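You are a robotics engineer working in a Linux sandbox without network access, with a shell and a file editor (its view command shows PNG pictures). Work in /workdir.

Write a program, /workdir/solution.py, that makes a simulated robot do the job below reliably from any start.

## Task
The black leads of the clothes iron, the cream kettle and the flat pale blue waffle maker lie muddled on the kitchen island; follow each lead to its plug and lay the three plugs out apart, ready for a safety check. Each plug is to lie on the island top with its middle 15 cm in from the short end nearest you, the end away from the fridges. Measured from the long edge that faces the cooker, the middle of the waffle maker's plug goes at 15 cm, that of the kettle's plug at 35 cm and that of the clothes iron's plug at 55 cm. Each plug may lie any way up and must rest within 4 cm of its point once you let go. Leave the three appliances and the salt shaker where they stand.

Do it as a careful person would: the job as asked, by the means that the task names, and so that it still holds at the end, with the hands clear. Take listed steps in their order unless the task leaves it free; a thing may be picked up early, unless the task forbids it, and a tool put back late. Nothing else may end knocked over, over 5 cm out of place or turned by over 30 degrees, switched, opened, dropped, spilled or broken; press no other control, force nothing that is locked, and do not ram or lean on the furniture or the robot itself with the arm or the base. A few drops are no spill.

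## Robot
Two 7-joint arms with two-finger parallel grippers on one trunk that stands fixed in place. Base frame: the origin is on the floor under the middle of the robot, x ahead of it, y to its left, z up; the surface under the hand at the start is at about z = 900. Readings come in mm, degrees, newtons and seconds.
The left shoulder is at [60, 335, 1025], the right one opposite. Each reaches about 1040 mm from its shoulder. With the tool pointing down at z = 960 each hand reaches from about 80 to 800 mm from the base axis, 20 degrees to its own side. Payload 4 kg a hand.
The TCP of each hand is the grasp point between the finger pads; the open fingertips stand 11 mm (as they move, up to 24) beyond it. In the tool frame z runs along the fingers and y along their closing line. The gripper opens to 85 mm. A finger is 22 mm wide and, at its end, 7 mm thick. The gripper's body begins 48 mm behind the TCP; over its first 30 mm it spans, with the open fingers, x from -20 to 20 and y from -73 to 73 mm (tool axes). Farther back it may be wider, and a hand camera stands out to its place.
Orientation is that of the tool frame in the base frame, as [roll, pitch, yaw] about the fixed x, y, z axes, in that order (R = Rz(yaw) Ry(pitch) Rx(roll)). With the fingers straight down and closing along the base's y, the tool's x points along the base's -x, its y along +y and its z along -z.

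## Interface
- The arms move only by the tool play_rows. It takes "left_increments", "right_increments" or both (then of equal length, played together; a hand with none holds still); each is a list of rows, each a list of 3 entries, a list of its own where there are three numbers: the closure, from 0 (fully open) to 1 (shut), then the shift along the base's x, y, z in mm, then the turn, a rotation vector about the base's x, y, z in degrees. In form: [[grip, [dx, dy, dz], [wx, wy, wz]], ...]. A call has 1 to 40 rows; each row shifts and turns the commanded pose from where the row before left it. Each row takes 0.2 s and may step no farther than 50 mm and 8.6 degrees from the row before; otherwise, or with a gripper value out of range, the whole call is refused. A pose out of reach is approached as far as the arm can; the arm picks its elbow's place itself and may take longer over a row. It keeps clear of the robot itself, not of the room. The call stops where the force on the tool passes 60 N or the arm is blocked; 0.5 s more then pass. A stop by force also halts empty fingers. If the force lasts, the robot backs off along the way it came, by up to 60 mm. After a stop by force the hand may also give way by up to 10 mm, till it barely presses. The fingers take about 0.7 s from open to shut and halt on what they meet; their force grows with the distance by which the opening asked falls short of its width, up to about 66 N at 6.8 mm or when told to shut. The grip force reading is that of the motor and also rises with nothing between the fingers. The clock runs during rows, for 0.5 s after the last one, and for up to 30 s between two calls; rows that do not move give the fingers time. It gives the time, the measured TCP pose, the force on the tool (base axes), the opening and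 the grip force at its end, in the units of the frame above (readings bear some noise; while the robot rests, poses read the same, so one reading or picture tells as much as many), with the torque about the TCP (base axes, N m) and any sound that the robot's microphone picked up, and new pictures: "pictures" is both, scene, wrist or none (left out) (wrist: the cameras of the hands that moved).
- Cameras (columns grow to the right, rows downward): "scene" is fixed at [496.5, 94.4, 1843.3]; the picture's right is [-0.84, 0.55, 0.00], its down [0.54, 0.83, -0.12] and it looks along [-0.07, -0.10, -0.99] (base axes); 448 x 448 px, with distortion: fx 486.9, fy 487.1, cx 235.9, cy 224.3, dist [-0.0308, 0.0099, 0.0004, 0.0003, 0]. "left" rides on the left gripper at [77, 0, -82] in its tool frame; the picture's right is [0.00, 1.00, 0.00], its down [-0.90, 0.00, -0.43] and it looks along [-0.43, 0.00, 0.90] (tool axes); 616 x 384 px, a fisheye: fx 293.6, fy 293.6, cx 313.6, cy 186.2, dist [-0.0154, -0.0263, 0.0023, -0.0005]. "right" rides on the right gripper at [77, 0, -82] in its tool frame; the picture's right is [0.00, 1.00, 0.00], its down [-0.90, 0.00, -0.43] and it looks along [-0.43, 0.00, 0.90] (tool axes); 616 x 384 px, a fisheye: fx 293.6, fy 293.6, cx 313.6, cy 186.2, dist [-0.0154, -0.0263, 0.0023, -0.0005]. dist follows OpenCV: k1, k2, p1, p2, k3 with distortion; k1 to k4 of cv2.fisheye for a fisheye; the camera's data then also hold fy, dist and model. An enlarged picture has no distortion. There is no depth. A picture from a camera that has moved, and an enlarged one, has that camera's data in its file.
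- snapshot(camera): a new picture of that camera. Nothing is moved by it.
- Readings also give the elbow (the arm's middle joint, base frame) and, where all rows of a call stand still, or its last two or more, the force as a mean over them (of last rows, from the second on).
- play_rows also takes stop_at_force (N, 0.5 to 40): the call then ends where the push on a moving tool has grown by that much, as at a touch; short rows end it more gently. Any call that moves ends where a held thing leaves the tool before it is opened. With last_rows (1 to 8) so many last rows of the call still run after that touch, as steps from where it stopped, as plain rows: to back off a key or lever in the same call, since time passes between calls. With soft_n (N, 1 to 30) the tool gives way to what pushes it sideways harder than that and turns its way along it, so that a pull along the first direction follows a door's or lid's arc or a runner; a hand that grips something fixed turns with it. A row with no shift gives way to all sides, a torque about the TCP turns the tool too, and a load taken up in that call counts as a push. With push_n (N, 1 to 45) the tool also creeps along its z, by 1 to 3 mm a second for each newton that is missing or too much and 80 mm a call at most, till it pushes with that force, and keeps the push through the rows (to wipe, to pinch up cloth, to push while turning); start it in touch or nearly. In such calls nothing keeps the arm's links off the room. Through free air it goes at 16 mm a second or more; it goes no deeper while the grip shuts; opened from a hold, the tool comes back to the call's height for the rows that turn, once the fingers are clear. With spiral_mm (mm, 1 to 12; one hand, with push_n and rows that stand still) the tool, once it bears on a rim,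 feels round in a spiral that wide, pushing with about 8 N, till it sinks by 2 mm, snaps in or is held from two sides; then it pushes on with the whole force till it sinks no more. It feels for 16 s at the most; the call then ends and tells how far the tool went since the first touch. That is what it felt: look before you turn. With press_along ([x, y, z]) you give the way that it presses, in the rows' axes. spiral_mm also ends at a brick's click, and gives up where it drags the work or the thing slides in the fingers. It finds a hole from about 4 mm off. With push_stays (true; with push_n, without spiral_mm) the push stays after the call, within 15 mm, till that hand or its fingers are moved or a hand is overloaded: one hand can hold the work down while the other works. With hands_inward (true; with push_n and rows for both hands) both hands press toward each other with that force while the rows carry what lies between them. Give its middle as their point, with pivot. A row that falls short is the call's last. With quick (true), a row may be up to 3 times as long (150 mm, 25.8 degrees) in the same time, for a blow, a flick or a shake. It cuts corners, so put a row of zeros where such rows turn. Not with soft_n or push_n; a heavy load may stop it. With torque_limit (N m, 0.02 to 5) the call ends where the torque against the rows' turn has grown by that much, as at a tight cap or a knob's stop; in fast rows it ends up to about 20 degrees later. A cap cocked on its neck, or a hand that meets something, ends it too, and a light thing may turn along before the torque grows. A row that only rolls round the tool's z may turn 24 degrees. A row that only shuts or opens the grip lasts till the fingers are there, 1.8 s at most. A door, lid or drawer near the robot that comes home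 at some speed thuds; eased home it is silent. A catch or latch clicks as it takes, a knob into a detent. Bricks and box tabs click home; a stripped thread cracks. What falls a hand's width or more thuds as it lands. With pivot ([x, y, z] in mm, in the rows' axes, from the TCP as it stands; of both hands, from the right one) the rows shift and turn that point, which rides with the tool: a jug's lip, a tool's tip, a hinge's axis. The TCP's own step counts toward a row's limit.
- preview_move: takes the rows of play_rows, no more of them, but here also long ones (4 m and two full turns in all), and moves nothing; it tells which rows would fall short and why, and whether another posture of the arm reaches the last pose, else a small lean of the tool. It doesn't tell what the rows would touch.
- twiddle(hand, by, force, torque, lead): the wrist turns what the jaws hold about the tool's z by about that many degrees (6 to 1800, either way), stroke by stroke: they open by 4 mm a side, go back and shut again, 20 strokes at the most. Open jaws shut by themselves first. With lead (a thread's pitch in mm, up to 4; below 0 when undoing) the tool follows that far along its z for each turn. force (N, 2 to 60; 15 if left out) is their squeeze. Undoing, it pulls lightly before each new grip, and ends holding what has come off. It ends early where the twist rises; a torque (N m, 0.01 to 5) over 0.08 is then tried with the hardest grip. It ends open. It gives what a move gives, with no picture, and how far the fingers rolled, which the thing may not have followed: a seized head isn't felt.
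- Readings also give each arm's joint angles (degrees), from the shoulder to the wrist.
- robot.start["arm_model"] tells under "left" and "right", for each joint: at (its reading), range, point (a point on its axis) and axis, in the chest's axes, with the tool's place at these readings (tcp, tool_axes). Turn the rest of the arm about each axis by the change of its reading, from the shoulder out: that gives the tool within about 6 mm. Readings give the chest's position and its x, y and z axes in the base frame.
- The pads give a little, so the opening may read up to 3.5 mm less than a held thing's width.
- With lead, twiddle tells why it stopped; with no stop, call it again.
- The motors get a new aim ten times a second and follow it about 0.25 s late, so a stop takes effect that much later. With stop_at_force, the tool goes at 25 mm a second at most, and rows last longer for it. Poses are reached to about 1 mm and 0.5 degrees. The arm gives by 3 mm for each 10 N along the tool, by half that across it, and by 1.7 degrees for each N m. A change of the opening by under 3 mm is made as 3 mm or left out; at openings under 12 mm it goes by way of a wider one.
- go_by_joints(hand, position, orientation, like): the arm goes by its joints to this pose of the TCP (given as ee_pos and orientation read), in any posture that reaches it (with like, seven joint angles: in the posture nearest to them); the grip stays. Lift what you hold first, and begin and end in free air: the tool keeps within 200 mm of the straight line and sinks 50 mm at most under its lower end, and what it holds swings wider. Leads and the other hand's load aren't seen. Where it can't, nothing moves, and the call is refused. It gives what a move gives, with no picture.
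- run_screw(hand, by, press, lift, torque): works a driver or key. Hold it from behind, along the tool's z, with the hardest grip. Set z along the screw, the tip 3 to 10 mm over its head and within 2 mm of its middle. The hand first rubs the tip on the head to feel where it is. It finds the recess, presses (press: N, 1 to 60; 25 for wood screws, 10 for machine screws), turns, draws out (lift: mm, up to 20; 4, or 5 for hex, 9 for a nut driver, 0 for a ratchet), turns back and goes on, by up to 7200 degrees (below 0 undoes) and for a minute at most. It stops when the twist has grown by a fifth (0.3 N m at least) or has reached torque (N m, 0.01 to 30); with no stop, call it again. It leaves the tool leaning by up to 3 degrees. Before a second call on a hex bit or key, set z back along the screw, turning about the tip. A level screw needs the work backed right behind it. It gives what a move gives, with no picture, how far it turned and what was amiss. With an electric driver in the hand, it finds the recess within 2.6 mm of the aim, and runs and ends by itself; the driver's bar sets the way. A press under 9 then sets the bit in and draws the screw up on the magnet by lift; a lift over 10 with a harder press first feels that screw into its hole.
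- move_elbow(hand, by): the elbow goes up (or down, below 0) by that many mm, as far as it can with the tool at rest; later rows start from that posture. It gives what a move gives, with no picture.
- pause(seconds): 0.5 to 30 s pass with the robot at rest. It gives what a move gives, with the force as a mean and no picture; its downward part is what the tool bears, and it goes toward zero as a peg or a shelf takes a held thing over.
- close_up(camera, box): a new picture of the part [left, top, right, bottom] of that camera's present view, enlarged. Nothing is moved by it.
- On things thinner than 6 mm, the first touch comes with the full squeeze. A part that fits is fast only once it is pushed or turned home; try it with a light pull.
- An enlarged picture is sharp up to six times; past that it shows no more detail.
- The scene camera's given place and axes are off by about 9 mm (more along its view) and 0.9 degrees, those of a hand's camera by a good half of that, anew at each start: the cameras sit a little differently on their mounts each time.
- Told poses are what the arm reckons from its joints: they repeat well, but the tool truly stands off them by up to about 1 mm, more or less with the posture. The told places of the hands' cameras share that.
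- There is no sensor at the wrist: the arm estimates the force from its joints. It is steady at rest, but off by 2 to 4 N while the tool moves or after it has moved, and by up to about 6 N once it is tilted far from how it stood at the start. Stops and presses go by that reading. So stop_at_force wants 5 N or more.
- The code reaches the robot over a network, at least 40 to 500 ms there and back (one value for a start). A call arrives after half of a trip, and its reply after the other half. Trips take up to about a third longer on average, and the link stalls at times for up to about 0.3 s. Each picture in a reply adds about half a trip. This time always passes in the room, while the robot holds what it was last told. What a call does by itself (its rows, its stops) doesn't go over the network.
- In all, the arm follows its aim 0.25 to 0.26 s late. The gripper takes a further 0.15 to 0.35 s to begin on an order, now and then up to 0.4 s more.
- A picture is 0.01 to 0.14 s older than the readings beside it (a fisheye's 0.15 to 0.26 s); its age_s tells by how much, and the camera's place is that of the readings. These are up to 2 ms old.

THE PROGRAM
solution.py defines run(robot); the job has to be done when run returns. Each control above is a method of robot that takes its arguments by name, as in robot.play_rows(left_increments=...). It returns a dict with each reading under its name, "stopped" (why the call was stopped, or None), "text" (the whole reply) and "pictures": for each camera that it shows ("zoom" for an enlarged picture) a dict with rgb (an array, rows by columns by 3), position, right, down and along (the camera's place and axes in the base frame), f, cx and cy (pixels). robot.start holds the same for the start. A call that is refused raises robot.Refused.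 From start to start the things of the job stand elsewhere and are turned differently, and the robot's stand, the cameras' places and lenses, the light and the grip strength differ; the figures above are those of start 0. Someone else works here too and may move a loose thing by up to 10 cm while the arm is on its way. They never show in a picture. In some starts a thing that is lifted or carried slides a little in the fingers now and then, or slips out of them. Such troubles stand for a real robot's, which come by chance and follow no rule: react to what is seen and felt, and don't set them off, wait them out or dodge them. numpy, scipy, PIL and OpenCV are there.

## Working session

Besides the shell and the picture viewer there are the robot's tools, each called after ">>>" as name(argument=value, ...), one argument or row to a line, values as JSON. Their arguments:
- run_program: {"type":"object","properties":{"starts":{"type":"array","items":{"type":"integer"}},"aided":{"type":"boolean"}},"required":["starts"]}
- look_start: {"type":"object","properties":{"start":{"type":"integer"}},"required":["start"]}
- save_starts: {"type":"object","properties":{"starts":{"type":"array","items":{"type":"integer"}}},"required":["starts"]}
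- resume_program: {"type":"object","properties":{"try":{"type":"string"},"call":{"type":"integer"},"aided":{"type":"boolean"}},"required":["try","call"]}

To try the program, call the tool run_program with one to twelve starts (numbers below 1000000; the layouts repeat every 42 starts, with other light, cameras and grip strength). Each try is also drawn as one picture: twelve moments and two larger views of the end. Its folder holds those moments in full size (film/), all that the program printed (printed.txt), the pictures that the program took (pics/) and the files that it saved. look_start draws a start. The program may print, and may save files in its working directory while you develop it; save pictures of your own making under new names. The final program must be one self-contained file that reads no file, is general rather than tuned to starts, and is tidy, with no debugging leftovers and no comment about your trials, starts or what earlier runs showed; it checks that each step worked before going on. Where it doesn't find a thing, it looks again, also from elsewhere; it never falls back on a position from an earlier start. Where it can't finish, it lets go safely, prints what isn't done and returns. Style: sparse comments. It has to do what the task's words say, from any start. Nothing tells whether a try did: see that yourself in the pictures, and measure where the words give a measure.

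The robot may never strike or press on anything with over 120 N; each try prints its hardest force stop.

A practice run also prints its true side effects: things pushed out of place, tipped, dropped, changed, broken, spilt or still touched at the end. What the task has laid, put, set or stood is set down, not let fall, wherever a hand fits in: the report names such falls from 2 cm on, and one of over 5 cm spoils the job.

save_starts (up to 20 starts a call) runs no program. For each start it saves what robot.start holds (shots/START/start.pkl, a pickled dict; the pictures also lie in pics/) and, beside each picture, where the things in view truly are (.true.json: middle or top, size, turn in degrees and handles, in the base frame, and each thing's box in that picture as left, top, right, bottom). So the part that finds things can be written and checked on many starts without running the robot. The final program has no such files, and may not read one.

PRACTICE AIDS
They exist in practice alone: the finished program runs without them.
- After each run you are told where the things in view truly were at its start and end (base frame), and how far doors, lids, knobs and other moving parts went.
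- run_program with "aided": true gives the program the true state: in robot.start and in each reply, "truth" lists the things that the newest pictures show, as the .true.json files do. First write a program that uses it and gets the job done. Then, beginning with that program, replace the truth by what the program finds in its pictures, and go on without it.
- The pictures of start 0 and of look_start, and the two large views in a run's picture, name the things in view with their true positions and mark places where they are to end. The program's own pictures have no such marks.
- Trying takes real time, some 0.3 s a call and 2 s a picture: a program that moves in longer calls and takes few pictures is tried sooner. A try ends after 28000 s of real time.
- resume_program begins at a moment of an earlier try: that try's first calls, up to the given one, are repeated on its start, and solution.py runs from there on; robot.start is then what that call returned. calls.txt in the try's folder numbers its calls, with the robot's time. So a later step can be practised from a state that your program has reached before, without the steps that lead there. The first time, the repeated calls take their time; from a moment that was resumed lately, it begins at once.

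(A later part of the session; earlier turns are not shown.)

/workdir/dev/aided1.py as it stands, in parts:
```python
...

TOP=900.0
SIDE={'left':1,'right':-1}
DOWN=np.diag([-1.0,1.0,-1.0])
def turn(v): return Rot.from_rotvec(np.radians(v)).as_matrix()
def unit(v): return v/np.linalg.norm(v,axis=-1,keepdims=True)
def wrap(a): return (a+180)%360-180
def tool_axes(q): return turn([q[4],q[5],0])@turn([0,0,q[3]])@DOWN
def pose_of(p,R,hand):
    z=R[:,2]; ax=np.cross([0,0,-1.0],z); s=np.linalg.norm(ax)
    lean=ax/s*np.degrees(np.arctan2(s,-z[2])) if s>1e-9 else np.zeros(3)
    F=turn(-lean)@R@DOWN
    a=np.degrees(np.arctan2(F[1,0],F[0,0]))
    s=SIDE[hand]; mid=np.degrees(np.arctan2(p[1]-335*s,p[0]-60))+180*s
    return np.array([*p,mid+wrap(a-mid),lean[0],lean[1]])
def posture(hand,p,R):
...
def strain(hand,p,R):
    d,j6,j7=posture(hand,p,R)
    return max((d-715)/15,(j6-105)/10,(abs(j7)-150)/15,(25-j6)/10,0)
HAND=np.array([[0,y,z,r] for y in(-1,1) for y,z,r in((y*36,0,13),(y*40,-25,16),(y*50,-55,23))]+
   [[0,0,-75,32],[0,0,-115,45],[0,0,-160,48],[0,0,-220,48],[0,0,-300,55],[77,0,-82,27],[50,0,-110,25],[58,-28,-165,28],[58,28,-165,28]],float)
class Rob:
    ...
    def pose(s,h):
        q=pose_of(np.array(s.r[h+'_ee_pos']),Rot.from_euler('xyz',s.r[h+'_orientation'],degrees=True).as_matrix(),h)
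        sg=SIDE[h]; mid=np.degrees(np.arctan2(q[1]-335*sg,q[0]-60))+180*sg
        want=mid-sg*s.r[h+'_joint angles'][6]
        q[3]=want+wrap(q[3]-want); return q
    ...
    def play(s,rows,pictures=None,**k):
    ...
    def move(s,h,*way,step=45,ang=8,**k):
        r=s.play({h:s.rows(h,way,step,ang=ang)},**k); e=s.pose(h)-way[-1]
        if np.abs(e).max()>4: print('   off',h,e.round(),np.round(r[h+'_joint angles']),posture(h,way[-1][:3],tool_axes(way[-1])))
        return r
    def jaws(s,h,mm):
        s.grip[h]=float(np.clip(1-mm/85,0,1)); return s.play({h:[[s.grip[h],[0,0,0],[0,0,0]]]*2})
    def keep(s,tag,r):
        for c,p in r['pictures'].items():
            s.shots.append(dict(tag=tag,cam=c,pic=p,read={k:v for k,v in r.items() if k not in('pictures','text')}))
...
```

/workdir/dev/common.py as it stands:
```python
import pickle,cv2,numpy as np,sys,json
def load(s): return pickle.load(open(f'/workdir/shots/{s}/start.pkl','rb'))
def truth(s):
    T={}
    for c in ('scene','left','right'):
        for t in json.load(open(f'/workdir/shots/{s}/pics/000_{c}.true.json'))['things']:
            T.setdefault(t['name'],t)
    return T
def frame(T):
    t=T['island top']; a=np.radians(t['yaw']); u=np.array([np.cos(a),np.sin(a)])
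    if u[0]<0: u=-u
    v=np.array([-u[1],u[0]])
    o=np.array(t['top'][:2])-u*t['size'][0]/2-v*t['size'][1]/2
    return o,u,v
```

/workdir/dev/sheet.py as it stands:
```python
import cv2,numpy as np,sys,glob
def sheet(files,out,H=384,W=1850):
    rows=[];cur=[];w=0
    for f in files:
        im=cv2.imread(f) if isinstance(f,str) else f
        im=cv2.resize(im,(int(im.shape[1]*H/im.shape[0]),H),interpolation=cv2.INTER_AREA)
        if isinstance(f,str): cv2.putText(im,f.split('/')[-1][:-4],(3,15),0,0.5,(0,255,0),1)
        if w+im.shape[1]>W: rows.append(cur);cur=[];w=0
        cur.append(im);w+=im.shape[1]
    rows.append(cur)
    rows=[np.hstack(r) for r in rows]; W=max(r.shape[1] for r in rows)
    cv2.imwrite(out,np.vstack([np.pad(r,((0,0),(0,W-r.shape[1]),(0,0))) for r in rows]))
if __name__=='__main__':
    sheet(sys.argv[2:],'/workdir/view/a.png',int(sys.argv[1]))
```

View /workdir/view/a.png

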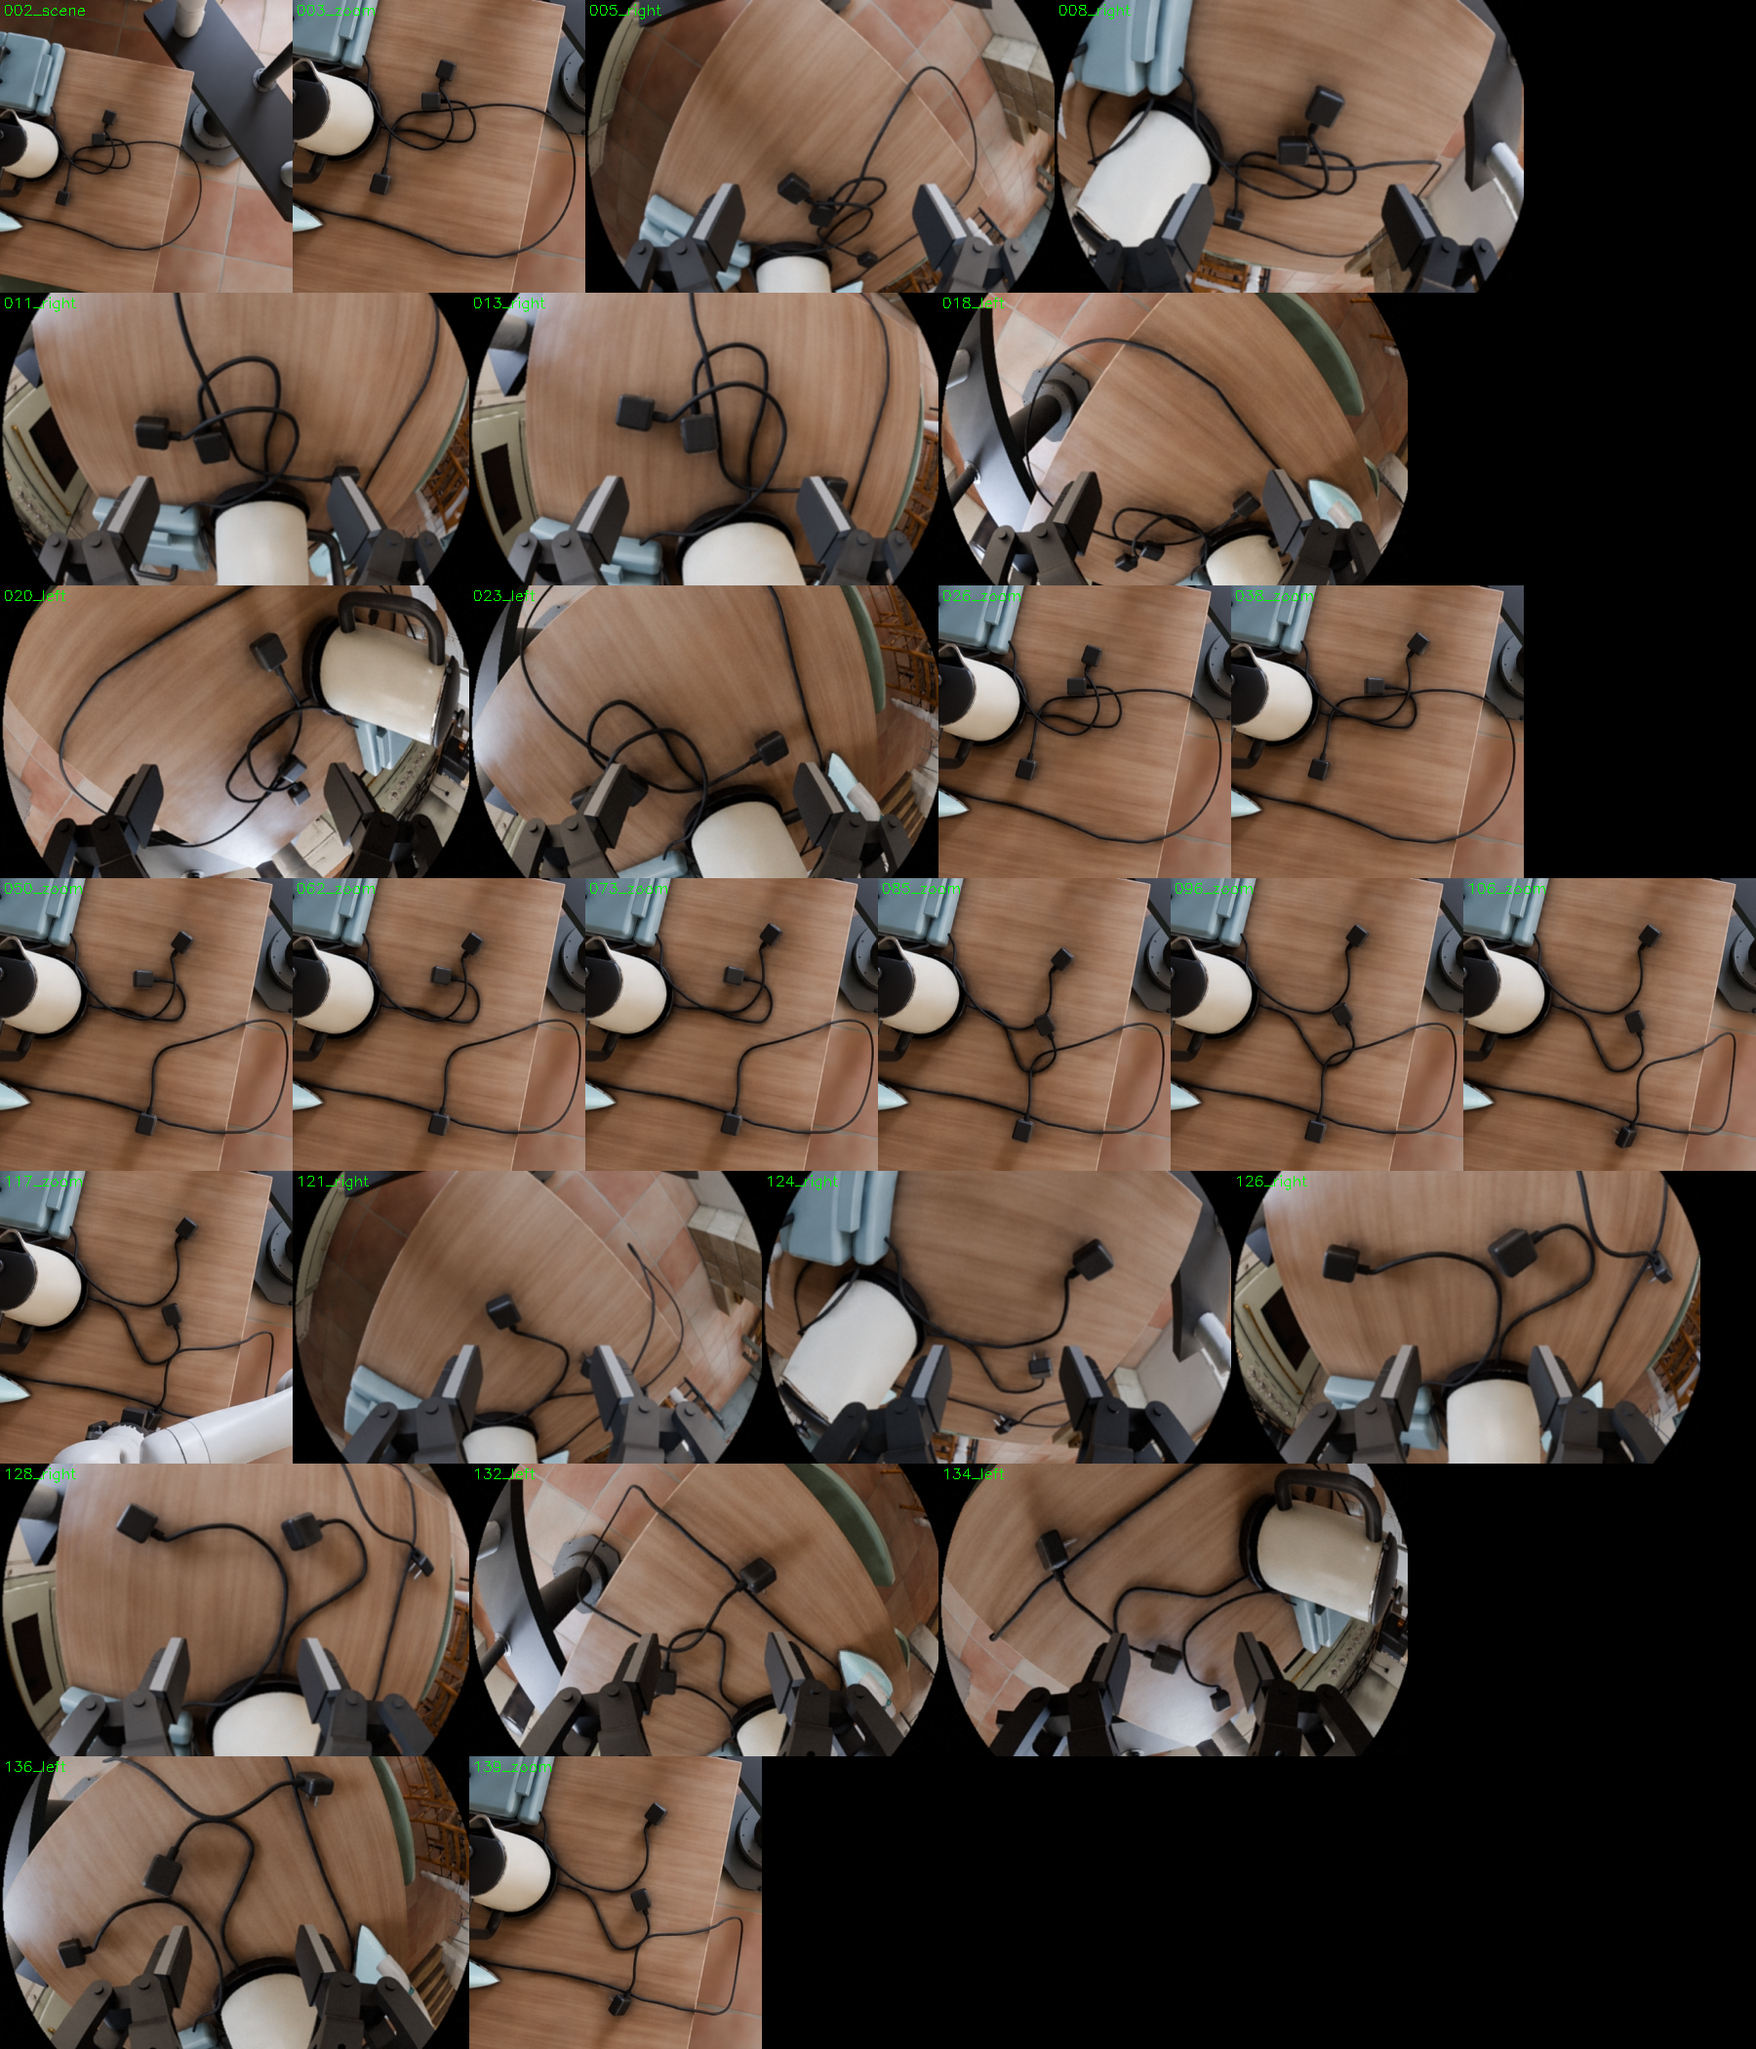

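```bash
cd /workdir/dev; cat > t1.py <<'E'
from common import *
from sheet import sheet
d=pickle.load(open('/workdir/runs/007_start0/out.pkl','rb')); O=d['O']
u=np.array([1,-1,0])/2**.5; v=np.array([1,1,0])/2**.5
def project(p,P):
    c=(P-p['position'])@np.array([p['right'],p['down'],p['along']]).T
    r=np.hypot(c[...,0],c[...,1])+1e-9
    if p.get('model')=='fisheye':
        t=np.arctan2(r,c[...,2]);k=p['dist']; s=t*(1+k[0]*t**2+k[1]*t**4+k[2]*t**6+k[3]*t**8)/r
    else: s=1/c[...,2]
    return p['cx']+p['f']*c[...,0]*s,p['cy']+p['f']*c[...,1]*s
a,b=np.mgrid[-30:400,-30:730]; P=O+a[...,None]*u+b[...,None]*v
out=[]
for s in [s for s in d['shots'] if s['tag'] in('z0','s0')][:8]:
    x,y=project(s['pic'],P); im=cv2.remap(s['pic']['rgb'],x.astype('f4'),y.astype('f4'),cv2.INTER_LINEAR).astype('f4')
    g=np.log(im.mean(2)+5); h=cv2.GaussianBlur(g,(0,0),1.5)-cv2.GaussianBlur(g,(0,0),6)
    out.append(cv2.cvtColor(np.clip(128+h*2500,0,255).astype('u1'),cv2.COLOR_GRAY2BGR))
sheet(out[:1]+out[2:5]+out[5:7],'/workdir/view/a.png',340)
E
python3 t1.py
```

```text
(no output)
```

View /workdir/view/a.png

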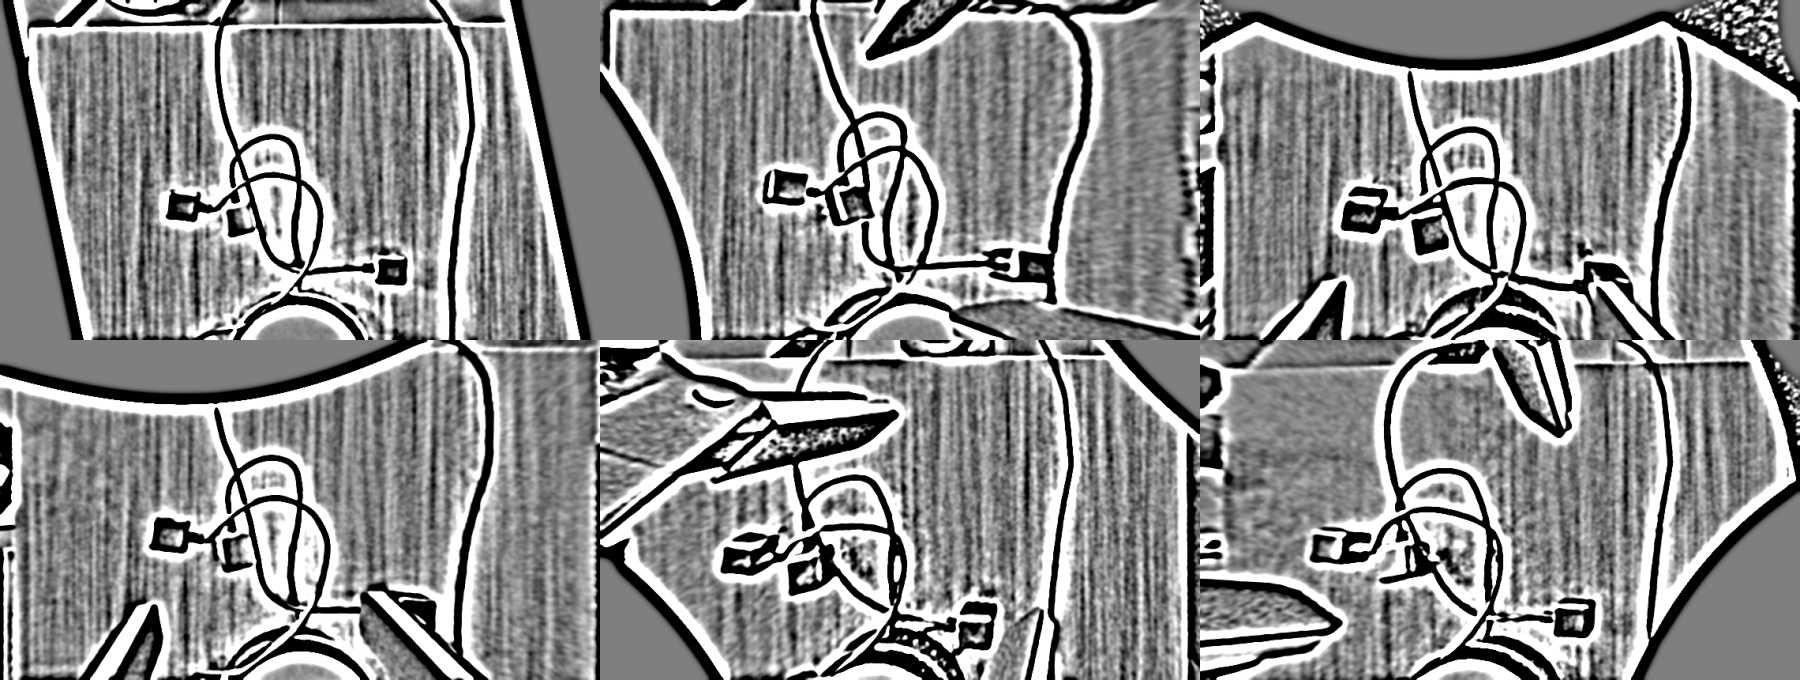

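```bash
cd /workdir/dev; cat > optview.py <<'E'
import numpy as np
from aided1 import *
rng=np.random.default_rng(1)
u=np.array([1,-1,0])/2**.5; v=np.array([1,1,0])/2**.5; B=np.array([u,v,[0,0,1]])
Os=[np.array([x-29,y-1,900.]) for x,y in((222,-131),(293,-131),(328,-95),(293,-60))]
g=np.mgrid[10:400:35,30:690:40].reshape(2,-1).T.astype(float); g=g[(np.hypot(g[:,0]-419,g[:,1]-336)>88)]
P=np.c_[g,np.full(len(g),15.)]
w=np.where((g[:,0]>110)&(g[:,0]<340)&(g[:,1]>100)&(g[:,1]<570),1,.25)
w[np.hypot(g[:,0]-320,g[:,1]-300)<70]=2; w[np.hypot(g[:,0]-370,g[:,1]-220)<50]=2
ts=np.array([[np.cos(a),np.sin(a),0] for a in np.arange(4)*np.pi/4]); ns=np.cross([0,0,1],ts)
C=np.array([[0,1,0],[-.9027,0,-.4304],[-.4304,0,.9027]])
def info(eye,ok,f=294):
    ray=P-eye; d=np.linalg.norm(ray,axis=1)
    for s in np.linspace(0.02,.7,25):
        Q=P-ray*s; ok=ok&~((np.hypot(Q[:,0]-419,Q[:,1]-336)<78)&(Q[:,2]<230))
    n=unit(np.cross(ts[None],ray[:,None])); a=(n*ns).sum(-1); b=n[...,2]
    k=(ok/(0.8**2+(d/f*.6)**2))[:,None]*(ray[:,2]/d<-.45)[:,None]
    return np.stack([a*a*k,a*b*k,b*b*k],-1)
def cand(h):
    while 1:
        q=np.array([rng.uniform(-120,320),rng.uniform(-50,720),rng.uniform(130,300),rng.uniform(*((-110,0) if h=='right' else (170,300))),*rng.uniform(-30,30,2)]).round()
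        M=tool_axes(q)
        if any(strain(h,O+q[:3]@B,M)>0 for O in Os): continue
        H=q[:3]+HAND[:,:3]@M.T@B.T
        if (np.hypot(H[:,0]-419,H[:,1]-336)-HAND[:,3]).min()<150 or (H[:,2]-HAND[:,3]).min()<115: continue
        eye=q[:3]+B@M@[77,0,-82]; c=(P-eye)@B@M@C.T
        r=np.hypot(c[:,0],c[:,1]); t=np.arctan2(r,c[:,2]); x=294*t*c[:,0]/r; y=294*t*c[:,1]/r
        ok=(t<.95)&(y>-180)&(y<190)&~((abs(x)>95)&(y>40))
        return q,info(eye,ok)
cs={h:[cand(h) for _ in range(2500)] for h in SIDE}
I={h:np.array([c[1] for c in cs[h]]) for h in SIDE}
base=info(np.array([200,330,930.]),np.ones(len(P),bool),900)
def score(J):
    lam=(J[...,0]+J[...,2])/2-np.hypot((J[...,0]-J[...,2])/2,J[...,1])
    return (np.log(lam+.03).mean(-1)*w).sum(-1)/w.sum()
for hs in (['right']*3+['left']*3,['right']*4+['left']*3):
  best=(-9,)
  for rep in range(3):
    sel=[rng.integers(2500) for h in hs]
    for it in range(4):
        for i,h in enumerate(hs):
            J=base+sum(I[hh][s] for j,(hh,s) in enumerate(zip(hs,sel)) if j!=i)
            sc=score(J+I[h]); sel[i]=sc.argmax()
    best=max(best,(sc.max(),sel))
  print(best[0])
  for h,s in zip(hs,best[1]):
    q=cs[h][s][0]; print(h,q,(q[:3]+B@tool_axes(q)@[77,0,-82]).round(),'cover %.2f'%((I[h][s].sum((1,2))>0)@w/w.sum()))
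E
time python3 optview.py
```

```text
-0.24022388086476
right [-29. 188. 274. -16. -13. -30.] [-126.  139.  302.] cover 0.91
right [287.  95. 194. -38.  20.  11.] [246.  75. 297.] cover 0.80
right [237. -41. 238. -62.  23.  -9.] [179. -54. 333.] cover 0.86
left [ 15. 576. 262. 226. -22. -27.] [-34. 648. 333.] cover 0.93
left [ -8. 418. 238. 287. -27. -14.] [-106.  464.  270.] cover 0.85
left [199. 450. 183. 216. -28. -18.] [168. 535. 249.] cover 0.73
-0.11185043743167804
right [237. -41. 238. -62.  23.  -9.] [179. -54. 333.] cover 0.86
right [-29. 188. 274. -16. -13. -30.] [-126.  139.  302.] cover 0.91
right [-29. 188. 274. -16. -13. -30.] [-126.  139.  302.] cover 0.91
right [287.  95. 194. -38.  20.  11.] [246.  75. 297.] cover 0.80
left [199. 450. 183. 216. -28. -18.] [168. 535. 249.] cover 0.73
left [ 15. 576. 262. 226. -22. -27.] [-34. 648. 333.] cover 0.93
left [ -8. 418. 238. 287. -27. -14.] [-106.  464.  270.] cover 0.85
real	0m15.705s
user	0m13.125s
sys	0m2.676s
```

```bash
cd /workdir; python3 - <<'E'
s=open('dev/aided1.py').read()
head=s[:s.index("PARK={")]
head=head.replace("print(","log(").replace("TOP=900.0","TOP=900.0\nLOG=[]\ndef log(*a,**k): LOG.append(' '.join(map(str,a))); open('log.txt','w').write('\\n'.join(LOG))")
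body='''
PARK={'left':np.array([300,480,1130,250,0,0.]),'right':np.array([290,-470,1130,-75,0,0.])}
NAMES=['waffle iron plug','kettle base plug','iron plug']
VIEWS={'right':[[230,-10,220,-60,22,-7],[287,110,194,-38,20,11],[190,290,200,-45,-10,-10],[-10,190,240,-18,-12,-27]],
       'left':[[15,576,250,226,-22,-27],[199,450,183,216,-28,-18],[0,418,230,280,-25,-14]]}
def run(robot):
    R=Rob(robot); T={}; truths={}
    def upd(r):
        for t in r['truth']: T[t['name']]=t
    upd(robot.start); R.keep('start',robot.start)
    still=lambda h:[[R.grip[h],[0,0,0],[0,0,0]]]*3
    r=R.play({h:R.rows(h,[PARK[h]])+still(h) for h in SIDE},pictures='both'); upd(r); R.keep('park',r); sc=r['pictures']['scene']
    log('park',[(R.pose(h)-PARK[h]).round() for h in SIDE])
    u=np.array([1,-1,0])/2**.5; v=np.array([1,1,0])/2**.5
    if 'island top' in T: O=np.array(T['island top']['top'])-630*u-351*v
    else: O=np.array([*T['kettle base']['centre'][:2],900])-419*u-336*v
    at=lambda a,b,z=0: O+a*u+b*v+[0,0,z]
    def px(P):
        d=P-sc['position']; return np.array([sc['cx']+sc['f']*(d@sc['right'])/(d@sc['along']),sc['cy']+sc['f']*(d@sc['down'])/(d@sc['along'])])
    def zoom(tag):
        for us,vs in (((-30,420),(-30,730)),((110,380),(130,520))):
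            P=np.array([px(at(a,b)) for a in us for b in vs]); lo=P.min(0).clip(0,447); hi=P.max(0).clip(0,447)
            r=robot.close_up(camera='scene',box=[int(x) for x in(*lo,*hi)]); R.keep(tag,r); upd(r)
    K=at(419,336)
    def gap(p,M):
        P=p+HAND[:,:3]@M.T; r=HAND[:,3]
        k=np.maximum(np.linalg.norm(P[:,:2]-K[:2],axis=1)-82,P[:,2]-1140)-r
        w=np.maximum(np.maximum(395-(P-O)@u,(P-O)@v-230),P[:,2]-985)-r
        t=(P[6:,2]-r[6:]-950)
        return min(k.min(),w.min(),t.min()+10)
    def route(h,q1):
        q0=R.pose(h); hub=np.array([*at(90,330+SIDE[h]*110,170)])
        def cost(way):
            Q=np.vstack([np.linspace(a,b,12) for a,b in zip([q0]+way,way)])
            return max(0,25-min(gap(q[:3],tool_axes(q)) for q in Q))+max(0,max(posture(h,q[:3],tool_axes(q))[0] for q in Q)-718)+len(way)
        return min(([q1],[np.r_[hub,q0[3:]],q1],[np.r_[hub,q1[3:]],q1],[np.r_[hub,q0[3:]],np.r_[hub,q1[3:]],q1]),key=cost)
    def survey(tag,first):
        out=None
        for h in sorted(SIDE,key=lambda h:h!=first):
            R.grip[h]=0
            for w in VIEWS[h][::-1 if h==first else 1]:
                q=np.r_[at(*w[:3]),w[3:]]
                rows={h:R.rows(h,route(h,q))+still(h)}
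                if out: rows[out]=R.rows(out,route(out,PARK[out]))+still(out); out=None
                r=R.play(rows,pictures='wrist'); upd(r); r['pictures']={h:r['pictures'][h]}; R.keep(tag,r)
                if np.abs(R.pose(h)-q).max()>4: log('view off',h,w,(R.pose(h)-q).round())
            out=h
        R.move(out,*route(out,PARK[out])); zoom(tag); truths[tag]=dict(T)
    goals=[at(150,b) for b in(150,350,550)]
    anchors=[at(395,205),at(330,336),None]
    def errs(): return [float(np.linalg.norm(np.array(T[n]['centre'][:2])-g[:2])) for n,g in zip(NAMES,goals)]
    def show(tag): log(tag,' '.join('%s(%4d,%4d,%3d) y%4d t%3d'%(n[0],(T[n]['centre']-O)@u,(T[n]['centre']-O)@v,T[n]['centre'][2]-900,wrap(T[n]['yaw']-45),T[n]['tilt']) for n in NAMES),np.round(errs()),R.r['clock'])
    show('start'); survey('s0','right'); show('start')
    for it in range(8):
        e=errs()
        if max(e)<25: break
        order=[0,2,1]
        i=order[it] if it<3 else next(j for j in order if e[j]>=25)
        if e[i]<20: continue
        t=T[NAMES[i]]; c=np.array(t['centre'],float); c[2]=TOP+38 if t['tilt']<45 else TOP+33
        g=goals[i]+[0,0,c[2]-TOP]
        dy=0
        if anchors[i] is not None:
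            f=lambda p:np.degrees(np.arctan2(*(p-anchors[i])[1::-1])); dy=wrap(f(g)-f(c))
        best=[]
        for h,fl,pit,rol in itertools.product(SIDE,(0,180),range(-40,41,10),range(-20,21,10)):
            M=turn([0,0,t['yaw']-90+fl])@DOWN@turn([0,pit,0])@turn([rol,0,0])
            q=pose_of(c,M,h); q2=q.copy(); q2[:3]=g; q2[3]+=dy
            for k in (1,.5,0):
                q2[4:]=q[4:]*k; M2=tool_axes(q2)
                cost=100*max(strain(h,c,M),strain(h,c-70*M[:,2],M),strain(h,c+[0,0,40],M),strain(h,g+[0,0,40],M2),strain(h,g-70*M2[:,2],M2))+0.3*abs(pit)+abs(rol)+8*max(0,20-min(gap(c,M),gap(g,M2)))+.2*(1-k)*np.linalg.norm(q[4:])+.01*posture(h,c,M)[0]+.01*abs(q[3]-PARK[h][3])
                if abs(pose_of(g,M2,h)[3]-q2[3])>1: cost+=500
                best.append((cost,h,q,q2.copy(),pit,rol))
        cost,h,q,q2,pit,rol=min(best,key=lambda b:b[0])
        log('move',NAMES[i],h,'cost %.0f'%cost,pit,rol,'dy %.0f'%dy,q.round())
        back=lambda q,d:q-np.r_[tool_axes(q)[:,2]*d,0,0,0]
        R.grip[h]=1-56/85
        r=R.play({h:R.rows(h,route(h,back(q,70)))+still(h)},pictures='wrist'); upd(r); R.keep('h%d'%it,r); show('  hovr'); truths['h%d'%it]=dict(T)
        if np.linalg.norm(np.array(T[NAMES[i]]['centre'][:2])-c[:2])>8:
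            log('MOVED'); survey('s%d'%(it+1),h); continue
        r=R.move(h,q,step=15); upd(r); show('  down')
        r=R.jaws(h,20); upd(r); show('  grip %.1f'%r[h+'_opening'])
        lift=np.array([0,0,35,0,0,0.])
        r=R.move(h,q+lift,q2+lift,step=12,ang=4); upd(r); show('  over')
        if not r['stopped']:
            q3=q2.copy(); q3[2]=TOP+29
            r=R.play({h:R.rows(h,[q3],step=5)},stop_at_force=8); upd(r); show('  set  %s %.0f'%(r[h+'_force'],r[h+'_ee_pos'][2]))
        R.jaws(h,56)
        r=R.move(h,back(R.pose(h),70),step=15); upd(r); show('  free')
        survey('s%d'%(it+1),h); show('  end ')
    r=robot.pause(seconds=5); upd(r); show('final')
    pickle.dump(dict(shots=R.shots,O=O,truths=truths),open('out.pkl','wb'))
    print(np.round(errs()),it)
'''
open('dev/aided2.py','w').write(head+body)
E
cp dev/aided2.py solution.py
```

```text
(no output)
```

>>> run_program(
  starts=[4,22,23,24,26,29,32,38],
  aided=true,
)

```text
start 4: the program ran to its end; ended at 200 s after 80 calls; force stops 0; side effects: none; picture: runs/008_start4/film.png
truly, at the start (base frame, mm): waffle iron plug middle [616.0, -110.0, 921.0], turned -165.0 degrees; island top top [923.0, -293.0, 900.0], turned -45.0 degrees; kettle base plug middle [656.0, 33.0, 921.0], turned 121.0 degrees; iron plug middle [769.0, 59.0, 921.0], turned -19.0 degrees; kettle lid middle [766.0, -153.0, 1115.0], turned to -0.0 degrees (shut 0.0, open 82.0); waffle iron cord middle [669.0, -77.0, 923.0]
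truly, at the end (base frame, mm): waffle iron plug middle [445.0, -97.0, 921.0], turned -179.0 degrees; island top top [923.0, -293.0, 900.0], turned -45.0 degrees; kettle base plug middle [599.0, 32.0, 921.0], turned 135.0 degrees; iron plug middle [726.0, 167.0, 921.0], turned 2.0 degrees; waffle iron lid middle [664.0, -367.0, 955.0], turned to -0.0 degrees (shut 0.0, open 100.0); waffle iron middle [670.0, -373.0, 931.0], turned 45.0 degrees
truly, parts that move: kettle lid turns from 0 (shut) to 82 (open) degrees: -0 at the start, -0 to -0 on the way, -0 at the end; waffle iron lid turns from 0 (shut) to 100 (open) degrees: -0 at the start, -0 to -0 on the way, -0 at the end; kettle switch turns from 0 (shut) to 14 (open) degrees: 0 at the start, 0 to 0 on the way, 0 at the end; waffle iron dial turns from 0 (shut) to 200 (open) degrees: 0 at the start, 0 to 0 on the way, 0 at the end; right stool seat slides from 0 (shut) to 140 (open) mm: 135 at the start, 135 to 135 on the way, 135 at the end; iron heat dial turns from 0 (shut) to 270 (open) degrees: 0 at the start, 0 to 0 on the way, 0 at the end
[ 4. 21. 20.] 4

start 22: the program ran to its end; ended at 396 s after 148 calls; force stops 0; side effects: none; picture: runs/008_start22/film.png
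truly, at the start (base frame, mm): waffle iron plug middle [513.0, -257.0, 920.0], turned -35.0 degrees; island top top [887.0, -329.0, 900.0], turned -45.0 degrees; kettle base plug middle [598.0, -122.0, 921.0], turned 124.0 degrees; iron plug middle [611.0, -4.0, 920.0], turned -41.0 degrees; waffle iron cord middle [492.0, -239.0, 907.0]; kettle lid middle [730.0, -188.0, 1115.0], turned to -0.0 degrees (shut 0.0, open 82.0); waffle iron lid middle [628.0, -402.0, 955.0], turned to -0.0 degrees (shut 0.0, open 100.0); kettle base cord middle [639.0, -97.0, 935.0]; waffle iron middle [635.0, -408.0, 931.0], turned 45.0 degrees; kettle middle [751.0, -169.0, 1014.0], turned 45.0 degrees; kettle base middle [728.0, -191.0, 911.0], turned 45.0 degrees; iron cord middle [660.0, -56.0, 870.0]
truly, at the end (base frame, mm): waffle iron plug middle [422.0, -145.0, 920.0], turned -110.0 degrees; island top top [887.0, -329.0, 900.0], turned -45.0 degrees; kettle base plug middle [598.0, -82.0, 921.0], turned 135.0 degrees; iron plug middle [688.0, 151.0, 920.0], turned -40.0 degrees; waffle iron lid middle [628.0, -402.0, 955.0], turned to -0.0 degrees (shut 0.0, open 100.0); waffle iron middle [635.0, -408.0, 931.0], turned 45.0 degrees
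truly, parts that move: kettle lid turns from 0 (shut) to 82 (open) degrees: -0 at the start, -0 to -0 on the way, -0 at the end; waffle iron lid turns from 0 (shut) to 100 (open) degrees: -0 at the start, -0 to -0 on the way, -0 at the end; kettle switch turns from 0 (shut) to 14 (open) degrees: 0 at the start, 0 to 0 on the way, 0 at the end; right stool seat slides from 0 (shut) to 140 (open) mm: 135 at the start, 135 to 135 on the way, 135 at the end; iron heat dial turns from 0 (shut) to 270 (open) degrees: 0 at the start, 0 to 0 on the way, 0 at the end
[ 21. 105.   0.] 7

start 23: the program ran to its end; ended at 359 s after 148 calls; force stops 0; side effects: none; picture: runs/008_start23/film.png
truly, at the start (base frame, mm): waffle iron plug middle [598.0, -121.0, 921.0], turned 74.0 degrees; island top top [958.0, -258.0, 900.0], turned -45.0 degrees; kettle base plug middle [693.0, 21.0, 921.0], turned 64.0 degrees; iron plug middle [717.0, 107.0, 921.0], turned 65.0 degrees; waffle iron cord middle [669.0, -132.0, 959.0]; kettle lid middle [801.0, -117.0, 1115.0], turned to -0.0 degrees (shut 0.0, open 82.0); kettle base cord middle [729.0, 5.0, 941.0]; waffle iron lid middle [699.0, -331.0, 955.0], turned to -0.0 degrees (shut 0.0, open 100.0); kettle middle [821.0, -98.0, 1014.0], turned 45.0 degrees; waffle iron middle [705.0, -338.0, 931.0], turned 45.0 degrees; kettle base middle [799.0, -120.0, 911.0], turned 45.0 degrees
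truly, at the end (base frame, mm): waffle iron plug middle [514.0, -74.0, 919.0], turned 74.0 degrees; kettle base plug middle [619.0, 96.0, 919.0], turned 71.0 degrees; iron plug middle [764.0, 219.0, 921.0], turned 40.0 degrees
truly, parts that move: kettle lid turns from 0 (shut) to 82 (open) degrees: -0 at the start, -0 to -0 on the way, -0 at the end; waffle iron lid turns from 0 (shut) to 100 (open) degrees: -0 at the start, -0 to -0 on the way, -0 at the end; kettle switch turns from 0 (shut) to 14 (open) degrees: 0 at the start, 0 to 0 on the way, 0 at the end; right stool seat slides from 0 (shut) to 140 (open) mm: 135 at the start, 135 to 135 on the way, 135 at the end; iron heat dial turns from 0 (shut) to 270 (open) degrees: 0 at the start, 0 to 0 on the way, 0 at the end
[40. 15.  6.] 7

start 24: the program ran to its end; ended at 207 s after 80 calls; force stops 0; side effects: none; picture: runs/008_start24/film.png
truly, at the start (base frame, mm): waffle iron plug middle [533.0, -66.0, 921.0], turned 89.0 degrees; island top top [923.0, -293.0, 900.0], turned -45.0 degrees; kettle base plug middle [614.0, 4.0, 921.0], turned 169.0 degrees; iron plug middle [758.0, 75.0, 921.0], turned -49.0 degrees; waffle iron cord middle [665.0, -92.0, 923.0]; kettle lid middle [766.0, -153.0, 1115.0], turned to -0.0 degrees (shut 0.0, open 82.0); waffle iron lid middle [664.0, -367.0, 955.0], turned to -0.0 degrees (shut 0.0, open 100.0); waffle iron middle [670.0, -373.0, 931.0], turned 45.0 degrees; kettle middle [786.0, -133.0, 1014.0], turned 45.0 degrees; kettle base cord middle [673.0, 25.0, 918.0]; kettle base middle [764.0, -156.0, 911.0], turned 45.0 degrees; iron cord middle [786.0, -142.0, 912.0]
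truly, at the end (base frame, mm): waffle iron plug middle [446.0, -92.0, 922.0], turned 28.0 degrees; island top top [923.0, -293.0, 900.0], turned -45.0 degrees; kettle base plug middle [590.0, 58.0, 920.0], turned 134.0 degrees; iron plug middle [724.0, 186.0, 922.0], turned -56.0 degrees; waffle iron lid middle [658.0, -347.0, 955.0], turned to -0.0 degrees (shut 0.0, open 100.0); waffle iron middle [665.0, -353.0, 931.0], turned 46.0 degrees
truly, parts that move: kettle lid turns from 0 (shut) to 82 (open) degrees: -0 at the start, -0 to -0 on the way, -0 at the end; waffle iron lid turns from 0 (shut) to 100 (open) degrees: -0 at the start, -0 to -0 on the way, -0 at the end; kettle switch turns from 0 (shut) to 14 (open) degrees: 0 at the start, 0 to 0 on the way, 0 at the end; right stool seat slides from 0 (shut) to 140 (open) mm: 135 at the start, 135 to 135 on the way, 135 at the end; iron heat dial turns from 0 (shut) to 270 (open) degrees: 0 at the start, 0 to 0 on the way, 0 at the end
[ 6. 14.  1.] 4

start 26: the program ran to its end; ended at 179 s after 63 calls; force stops 0; side effects: none; picture: runs/008_start26/film.png
truly, at the start (base frame, mm): waffle iron plug middle [525.0, -21.0, 921.0], turned 150.0 degrees; island top top [923.0, -293.0, 900.0], turned -45.0 degrees; kettle base plug middle [662.0, 45.0, 921.0], turned -129.0 degrees; iron plug middle [708.0, 96.0, 921.0], turned -31.0 degrees; kettle base cord middle [612.0, -2.0, 911.0]; waffle iron cord middle [648.0, -61.0, 921.0]; kettle lid middle [766.0, -153.0, 1115.0], turned to -0.0 degrees (shut 0.0, open 82.0)
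truly, at the end (base frame, mm): waffle iron plug middle [445.0, -93.0, 921.0], turned 168.0 degrees; island top top [923.0, -293.0, 900.0], turned -45.0 degrees; kettle base plug middle [598.0, 50.0, 921.0], turned -97.0 degrees; iron plug middle [720.0, 173.0, 918.0], turned -27.0 degrees; waffle iron lid middle [664.0, -367.0, 955.0], turned to -0.0 degrees (shut 0.0, open 100.0); waffle iron middle [670.0, -373.0, 931.0], turned 45.0 degrees
truly, parts that move: kettle lid turns from 0 (shut) to 82 (open) degrees: -0 at the start, -0 to -0 on the way, -0 at the end; waffle iron lid turns from 0 (shut) to 100 (open) degrees: -0 at the start, -0 to -0 on the way, -0 at the end; waffle iron dial turns from 0 (shut) to 200 (open) degrees: 0 at the start, 0 to 0 on the way, 0 at the end; kettle switch turns from 0 (shut) to 14 (open) degrees: 0 at the start, 0 to 0 on the way, 0 at the end; right stool seat slides from 0 (shut) to 140 (open) mm: 135 at the start, 135 to 135 on the way, 135 at the end; iron heat dial turns from 0 (shut) to 270 (open) degrees: 0 at the start, 0 to 0 on the way, 0 at the end
[ 4. 16. 15.] 3

start 29: the program ran to its end; ended at 448 s after 148 calls; force stops 0; side effects: none; picture: runs/008_start29/film.png
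truly, at the start (base frame, mm): waffle iron plug middle [710.0, -86.0, 921.0], turned -172.0 degrees; island top top [993.0, -293.0, 900.0], turned -45.0 degrees; kettle base plug middle [719.0, -7.0, 921.0], turned -52.0 degrees; iron plug middle [859.0, 53.0, 921.0], turned -74.0 degrees; waffle iron cord middle [638.0, -134.0, 912.0]; kettle base cord middle [682.0, -84.0, 929.0]; kettle lid middle [836.0, -153.0, 1115.0], turned to -0.0 degrees (shut 0.0, open 82.0); waffle iron lid middle [734.0, -367.0, 955.0], turned to -0.0 degrees (shut 0.0, open 100.0); kettle middle [857.0, -133.0, 1014.0], turned 45.0 degrees; waffle iron middle [741.0, -373.0, 931.0], turned 45.0 degrees
truly, at the end (base frame, mm): waffle iron plug middle [532.0, -73.0, 921.0], turned -142.0 degrees; island top top [993.0, -293.0, 900.0], turned -45.0 degrees; kettle base plug middle [583.0, 10.0, 920.0], turned 5.0 degrees; iron plug middle [772.0, 221.0, 918.0], turned -55.0 degrees
truly, parts that move: kettle lid turns from 0 (shut) to 82 (open) degrees: -0 at the start, -0 to -0 on the way, -0 at the end; waffle iron lid turns from 0 (shut) to 100 (open) degrees: -0 at the start, -0 to -0 on the way, -0 at the end; kettle switch turns from 0 (shut) to 14 (open) degrees: 0 at the start, 0 to 0 on the way, 0 at the end; waffle iron dial turns from 0 (shut) to 200 (open) degrees: 0 at the start, 0 to 0 on the way, 0 at the end; right stool seat slides from 0 (shut) to 140 (open) mm: 135 at the start, 135 to 135 on the way, 135 at the end; iron heat dial turns from 0 (shut) to 270 (open) degrees: 0 at the start, 0 to 0 on the way, 0 at the end
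[31. 78. 41.] 7

start 32: the program ran to its end; ended at 191 s after 80 calls; force stops 0; side effects: none; picture: runs/008_start32/film.png
truly, at the start (base frame, mm): waffle iron plug middle [633.0, -113.0, 920.0], turned -119.0 degrees; island top top [958.0, -329.0, 900.0], turned -45.0 degrees; kettle base plug middle [688.0, -46.0, 921.0], turned -160.0 degrees; iron plug middle [761.0, 62.0, 921.0], turned 16.0 degrees; waffle iron cord middle [652.0, -104.0, 922.0]; kettle base cord middle [710.0, -17.0, 921.0]; kettle lid middle [801.0, -188.0, 1115.0], turned to -0.0 degrees (shut 0.0, open 82.0); waffle iron lid middle [699.0, -402.0, 955.0], turned to -0.0 degrees (shut 0.0, open 100.0); kettle middle [821.0, -169.0, 1014.0], turned 45.0 degrees; iron cord middle [799.0, -110.0, 918.0]; kettle base middle [799.0, -191.0, 911.0], turned 45.0 degrees; waffle iron middle [705.0, -408.0, 931.0], turned 45.0 degrees
truly, at the end (base frame, mm): waffle iron plug middle [491.0, -145.0, 916.0], turned -124.0 degrees; island top top [958.0, -329.0, 900.0], turned -45.0 degrees; kettle base plug middle [627.0, -7.0, 920.0], turned 179.0 degrees; iron plug middle [760.0, 151.0, 921.0], turned 17.0 degrees; waffle iron lid middle [699.0, -402.0, 955.0], turned to -0.0 degrees (shut 0.0, open 100.0)
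truly, parts that move: kettle lid turns from 0 (shut) to 82 (open) degrees: -0 at the start, -0 to -0 on the way, -0 at the end; waffle iron lid turns from 0 (shut) to 100 (open) degrees: -0 at the start, -0 to -0 on the way, -0 at the end; kettle switch turns from 0 (shut) to 14 (open) degrees: 0 at the start, 0 to 0 on the way, 0 at the end; right stool seat slides from 0 (shut) to 140 (open) mm: 135 at the start, 135 to 135 on the way, 135 at the end; iron heat dial turns from 0 (shut) to 270 (open) degrees: 0 at the start, 0 to 0 on the way, 0 at the end
[20. 19.  1.] 4

start 38: the program ran to its end; ended at 406 s after 146 calls; force stops 0; side effects: none; picture: runs/008_start38/film.png
truly, at the start (base frame, mm): waffle iron plug middle [609.0, -223.0, 921.0], turned -137.0 degrees; island top top [958.0, -329.0, 900.0], turned -45.0 degrees; kettle base plug middle [596.0, -50.0, 921.0], turned -2.0 degrees; iron plug middle [736.0, -11.0, 921.0], turned -89.0 degrees
truly, at the end (base frame, mm): waffle iron plug middle [492.0, -122.0, 921.0], turned -176.0 degrees; island top top [958.0, -329.0, 900.0], turned -45.0 degrees; kettle base plug middle [618.0, 7.0, 921.0], turned -16.0 degrees; iron plug middle [761.0, 151.0, 921.0], turned -87.0 degrees
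truly, parts that move: waffle iron lid turns from 0 (shut) to 100 (open) degrees: -0 at the start, -0 to -0 on the way, -0 at the end; kettle lid turns from 0 (shut) to 82 (open) degrees: -0 at the start, -0 to -0 on the way, -0 at the end; kettle switch turns from 0 (shut) to 14 (open) degrees: 0 at the start, 0 to 0 on the way, 0 at the end; right stool seat slides from 0 (shut) to 140 (open) mm: 135 at the start, 135 to 135 on the way, 135 at the end; iron heat dial turns from 0 (shut) to 270 (open) degrees: 0 at the start, 0 to 0 on the way, 0 at the end
[18.  3.  2.] 7
```

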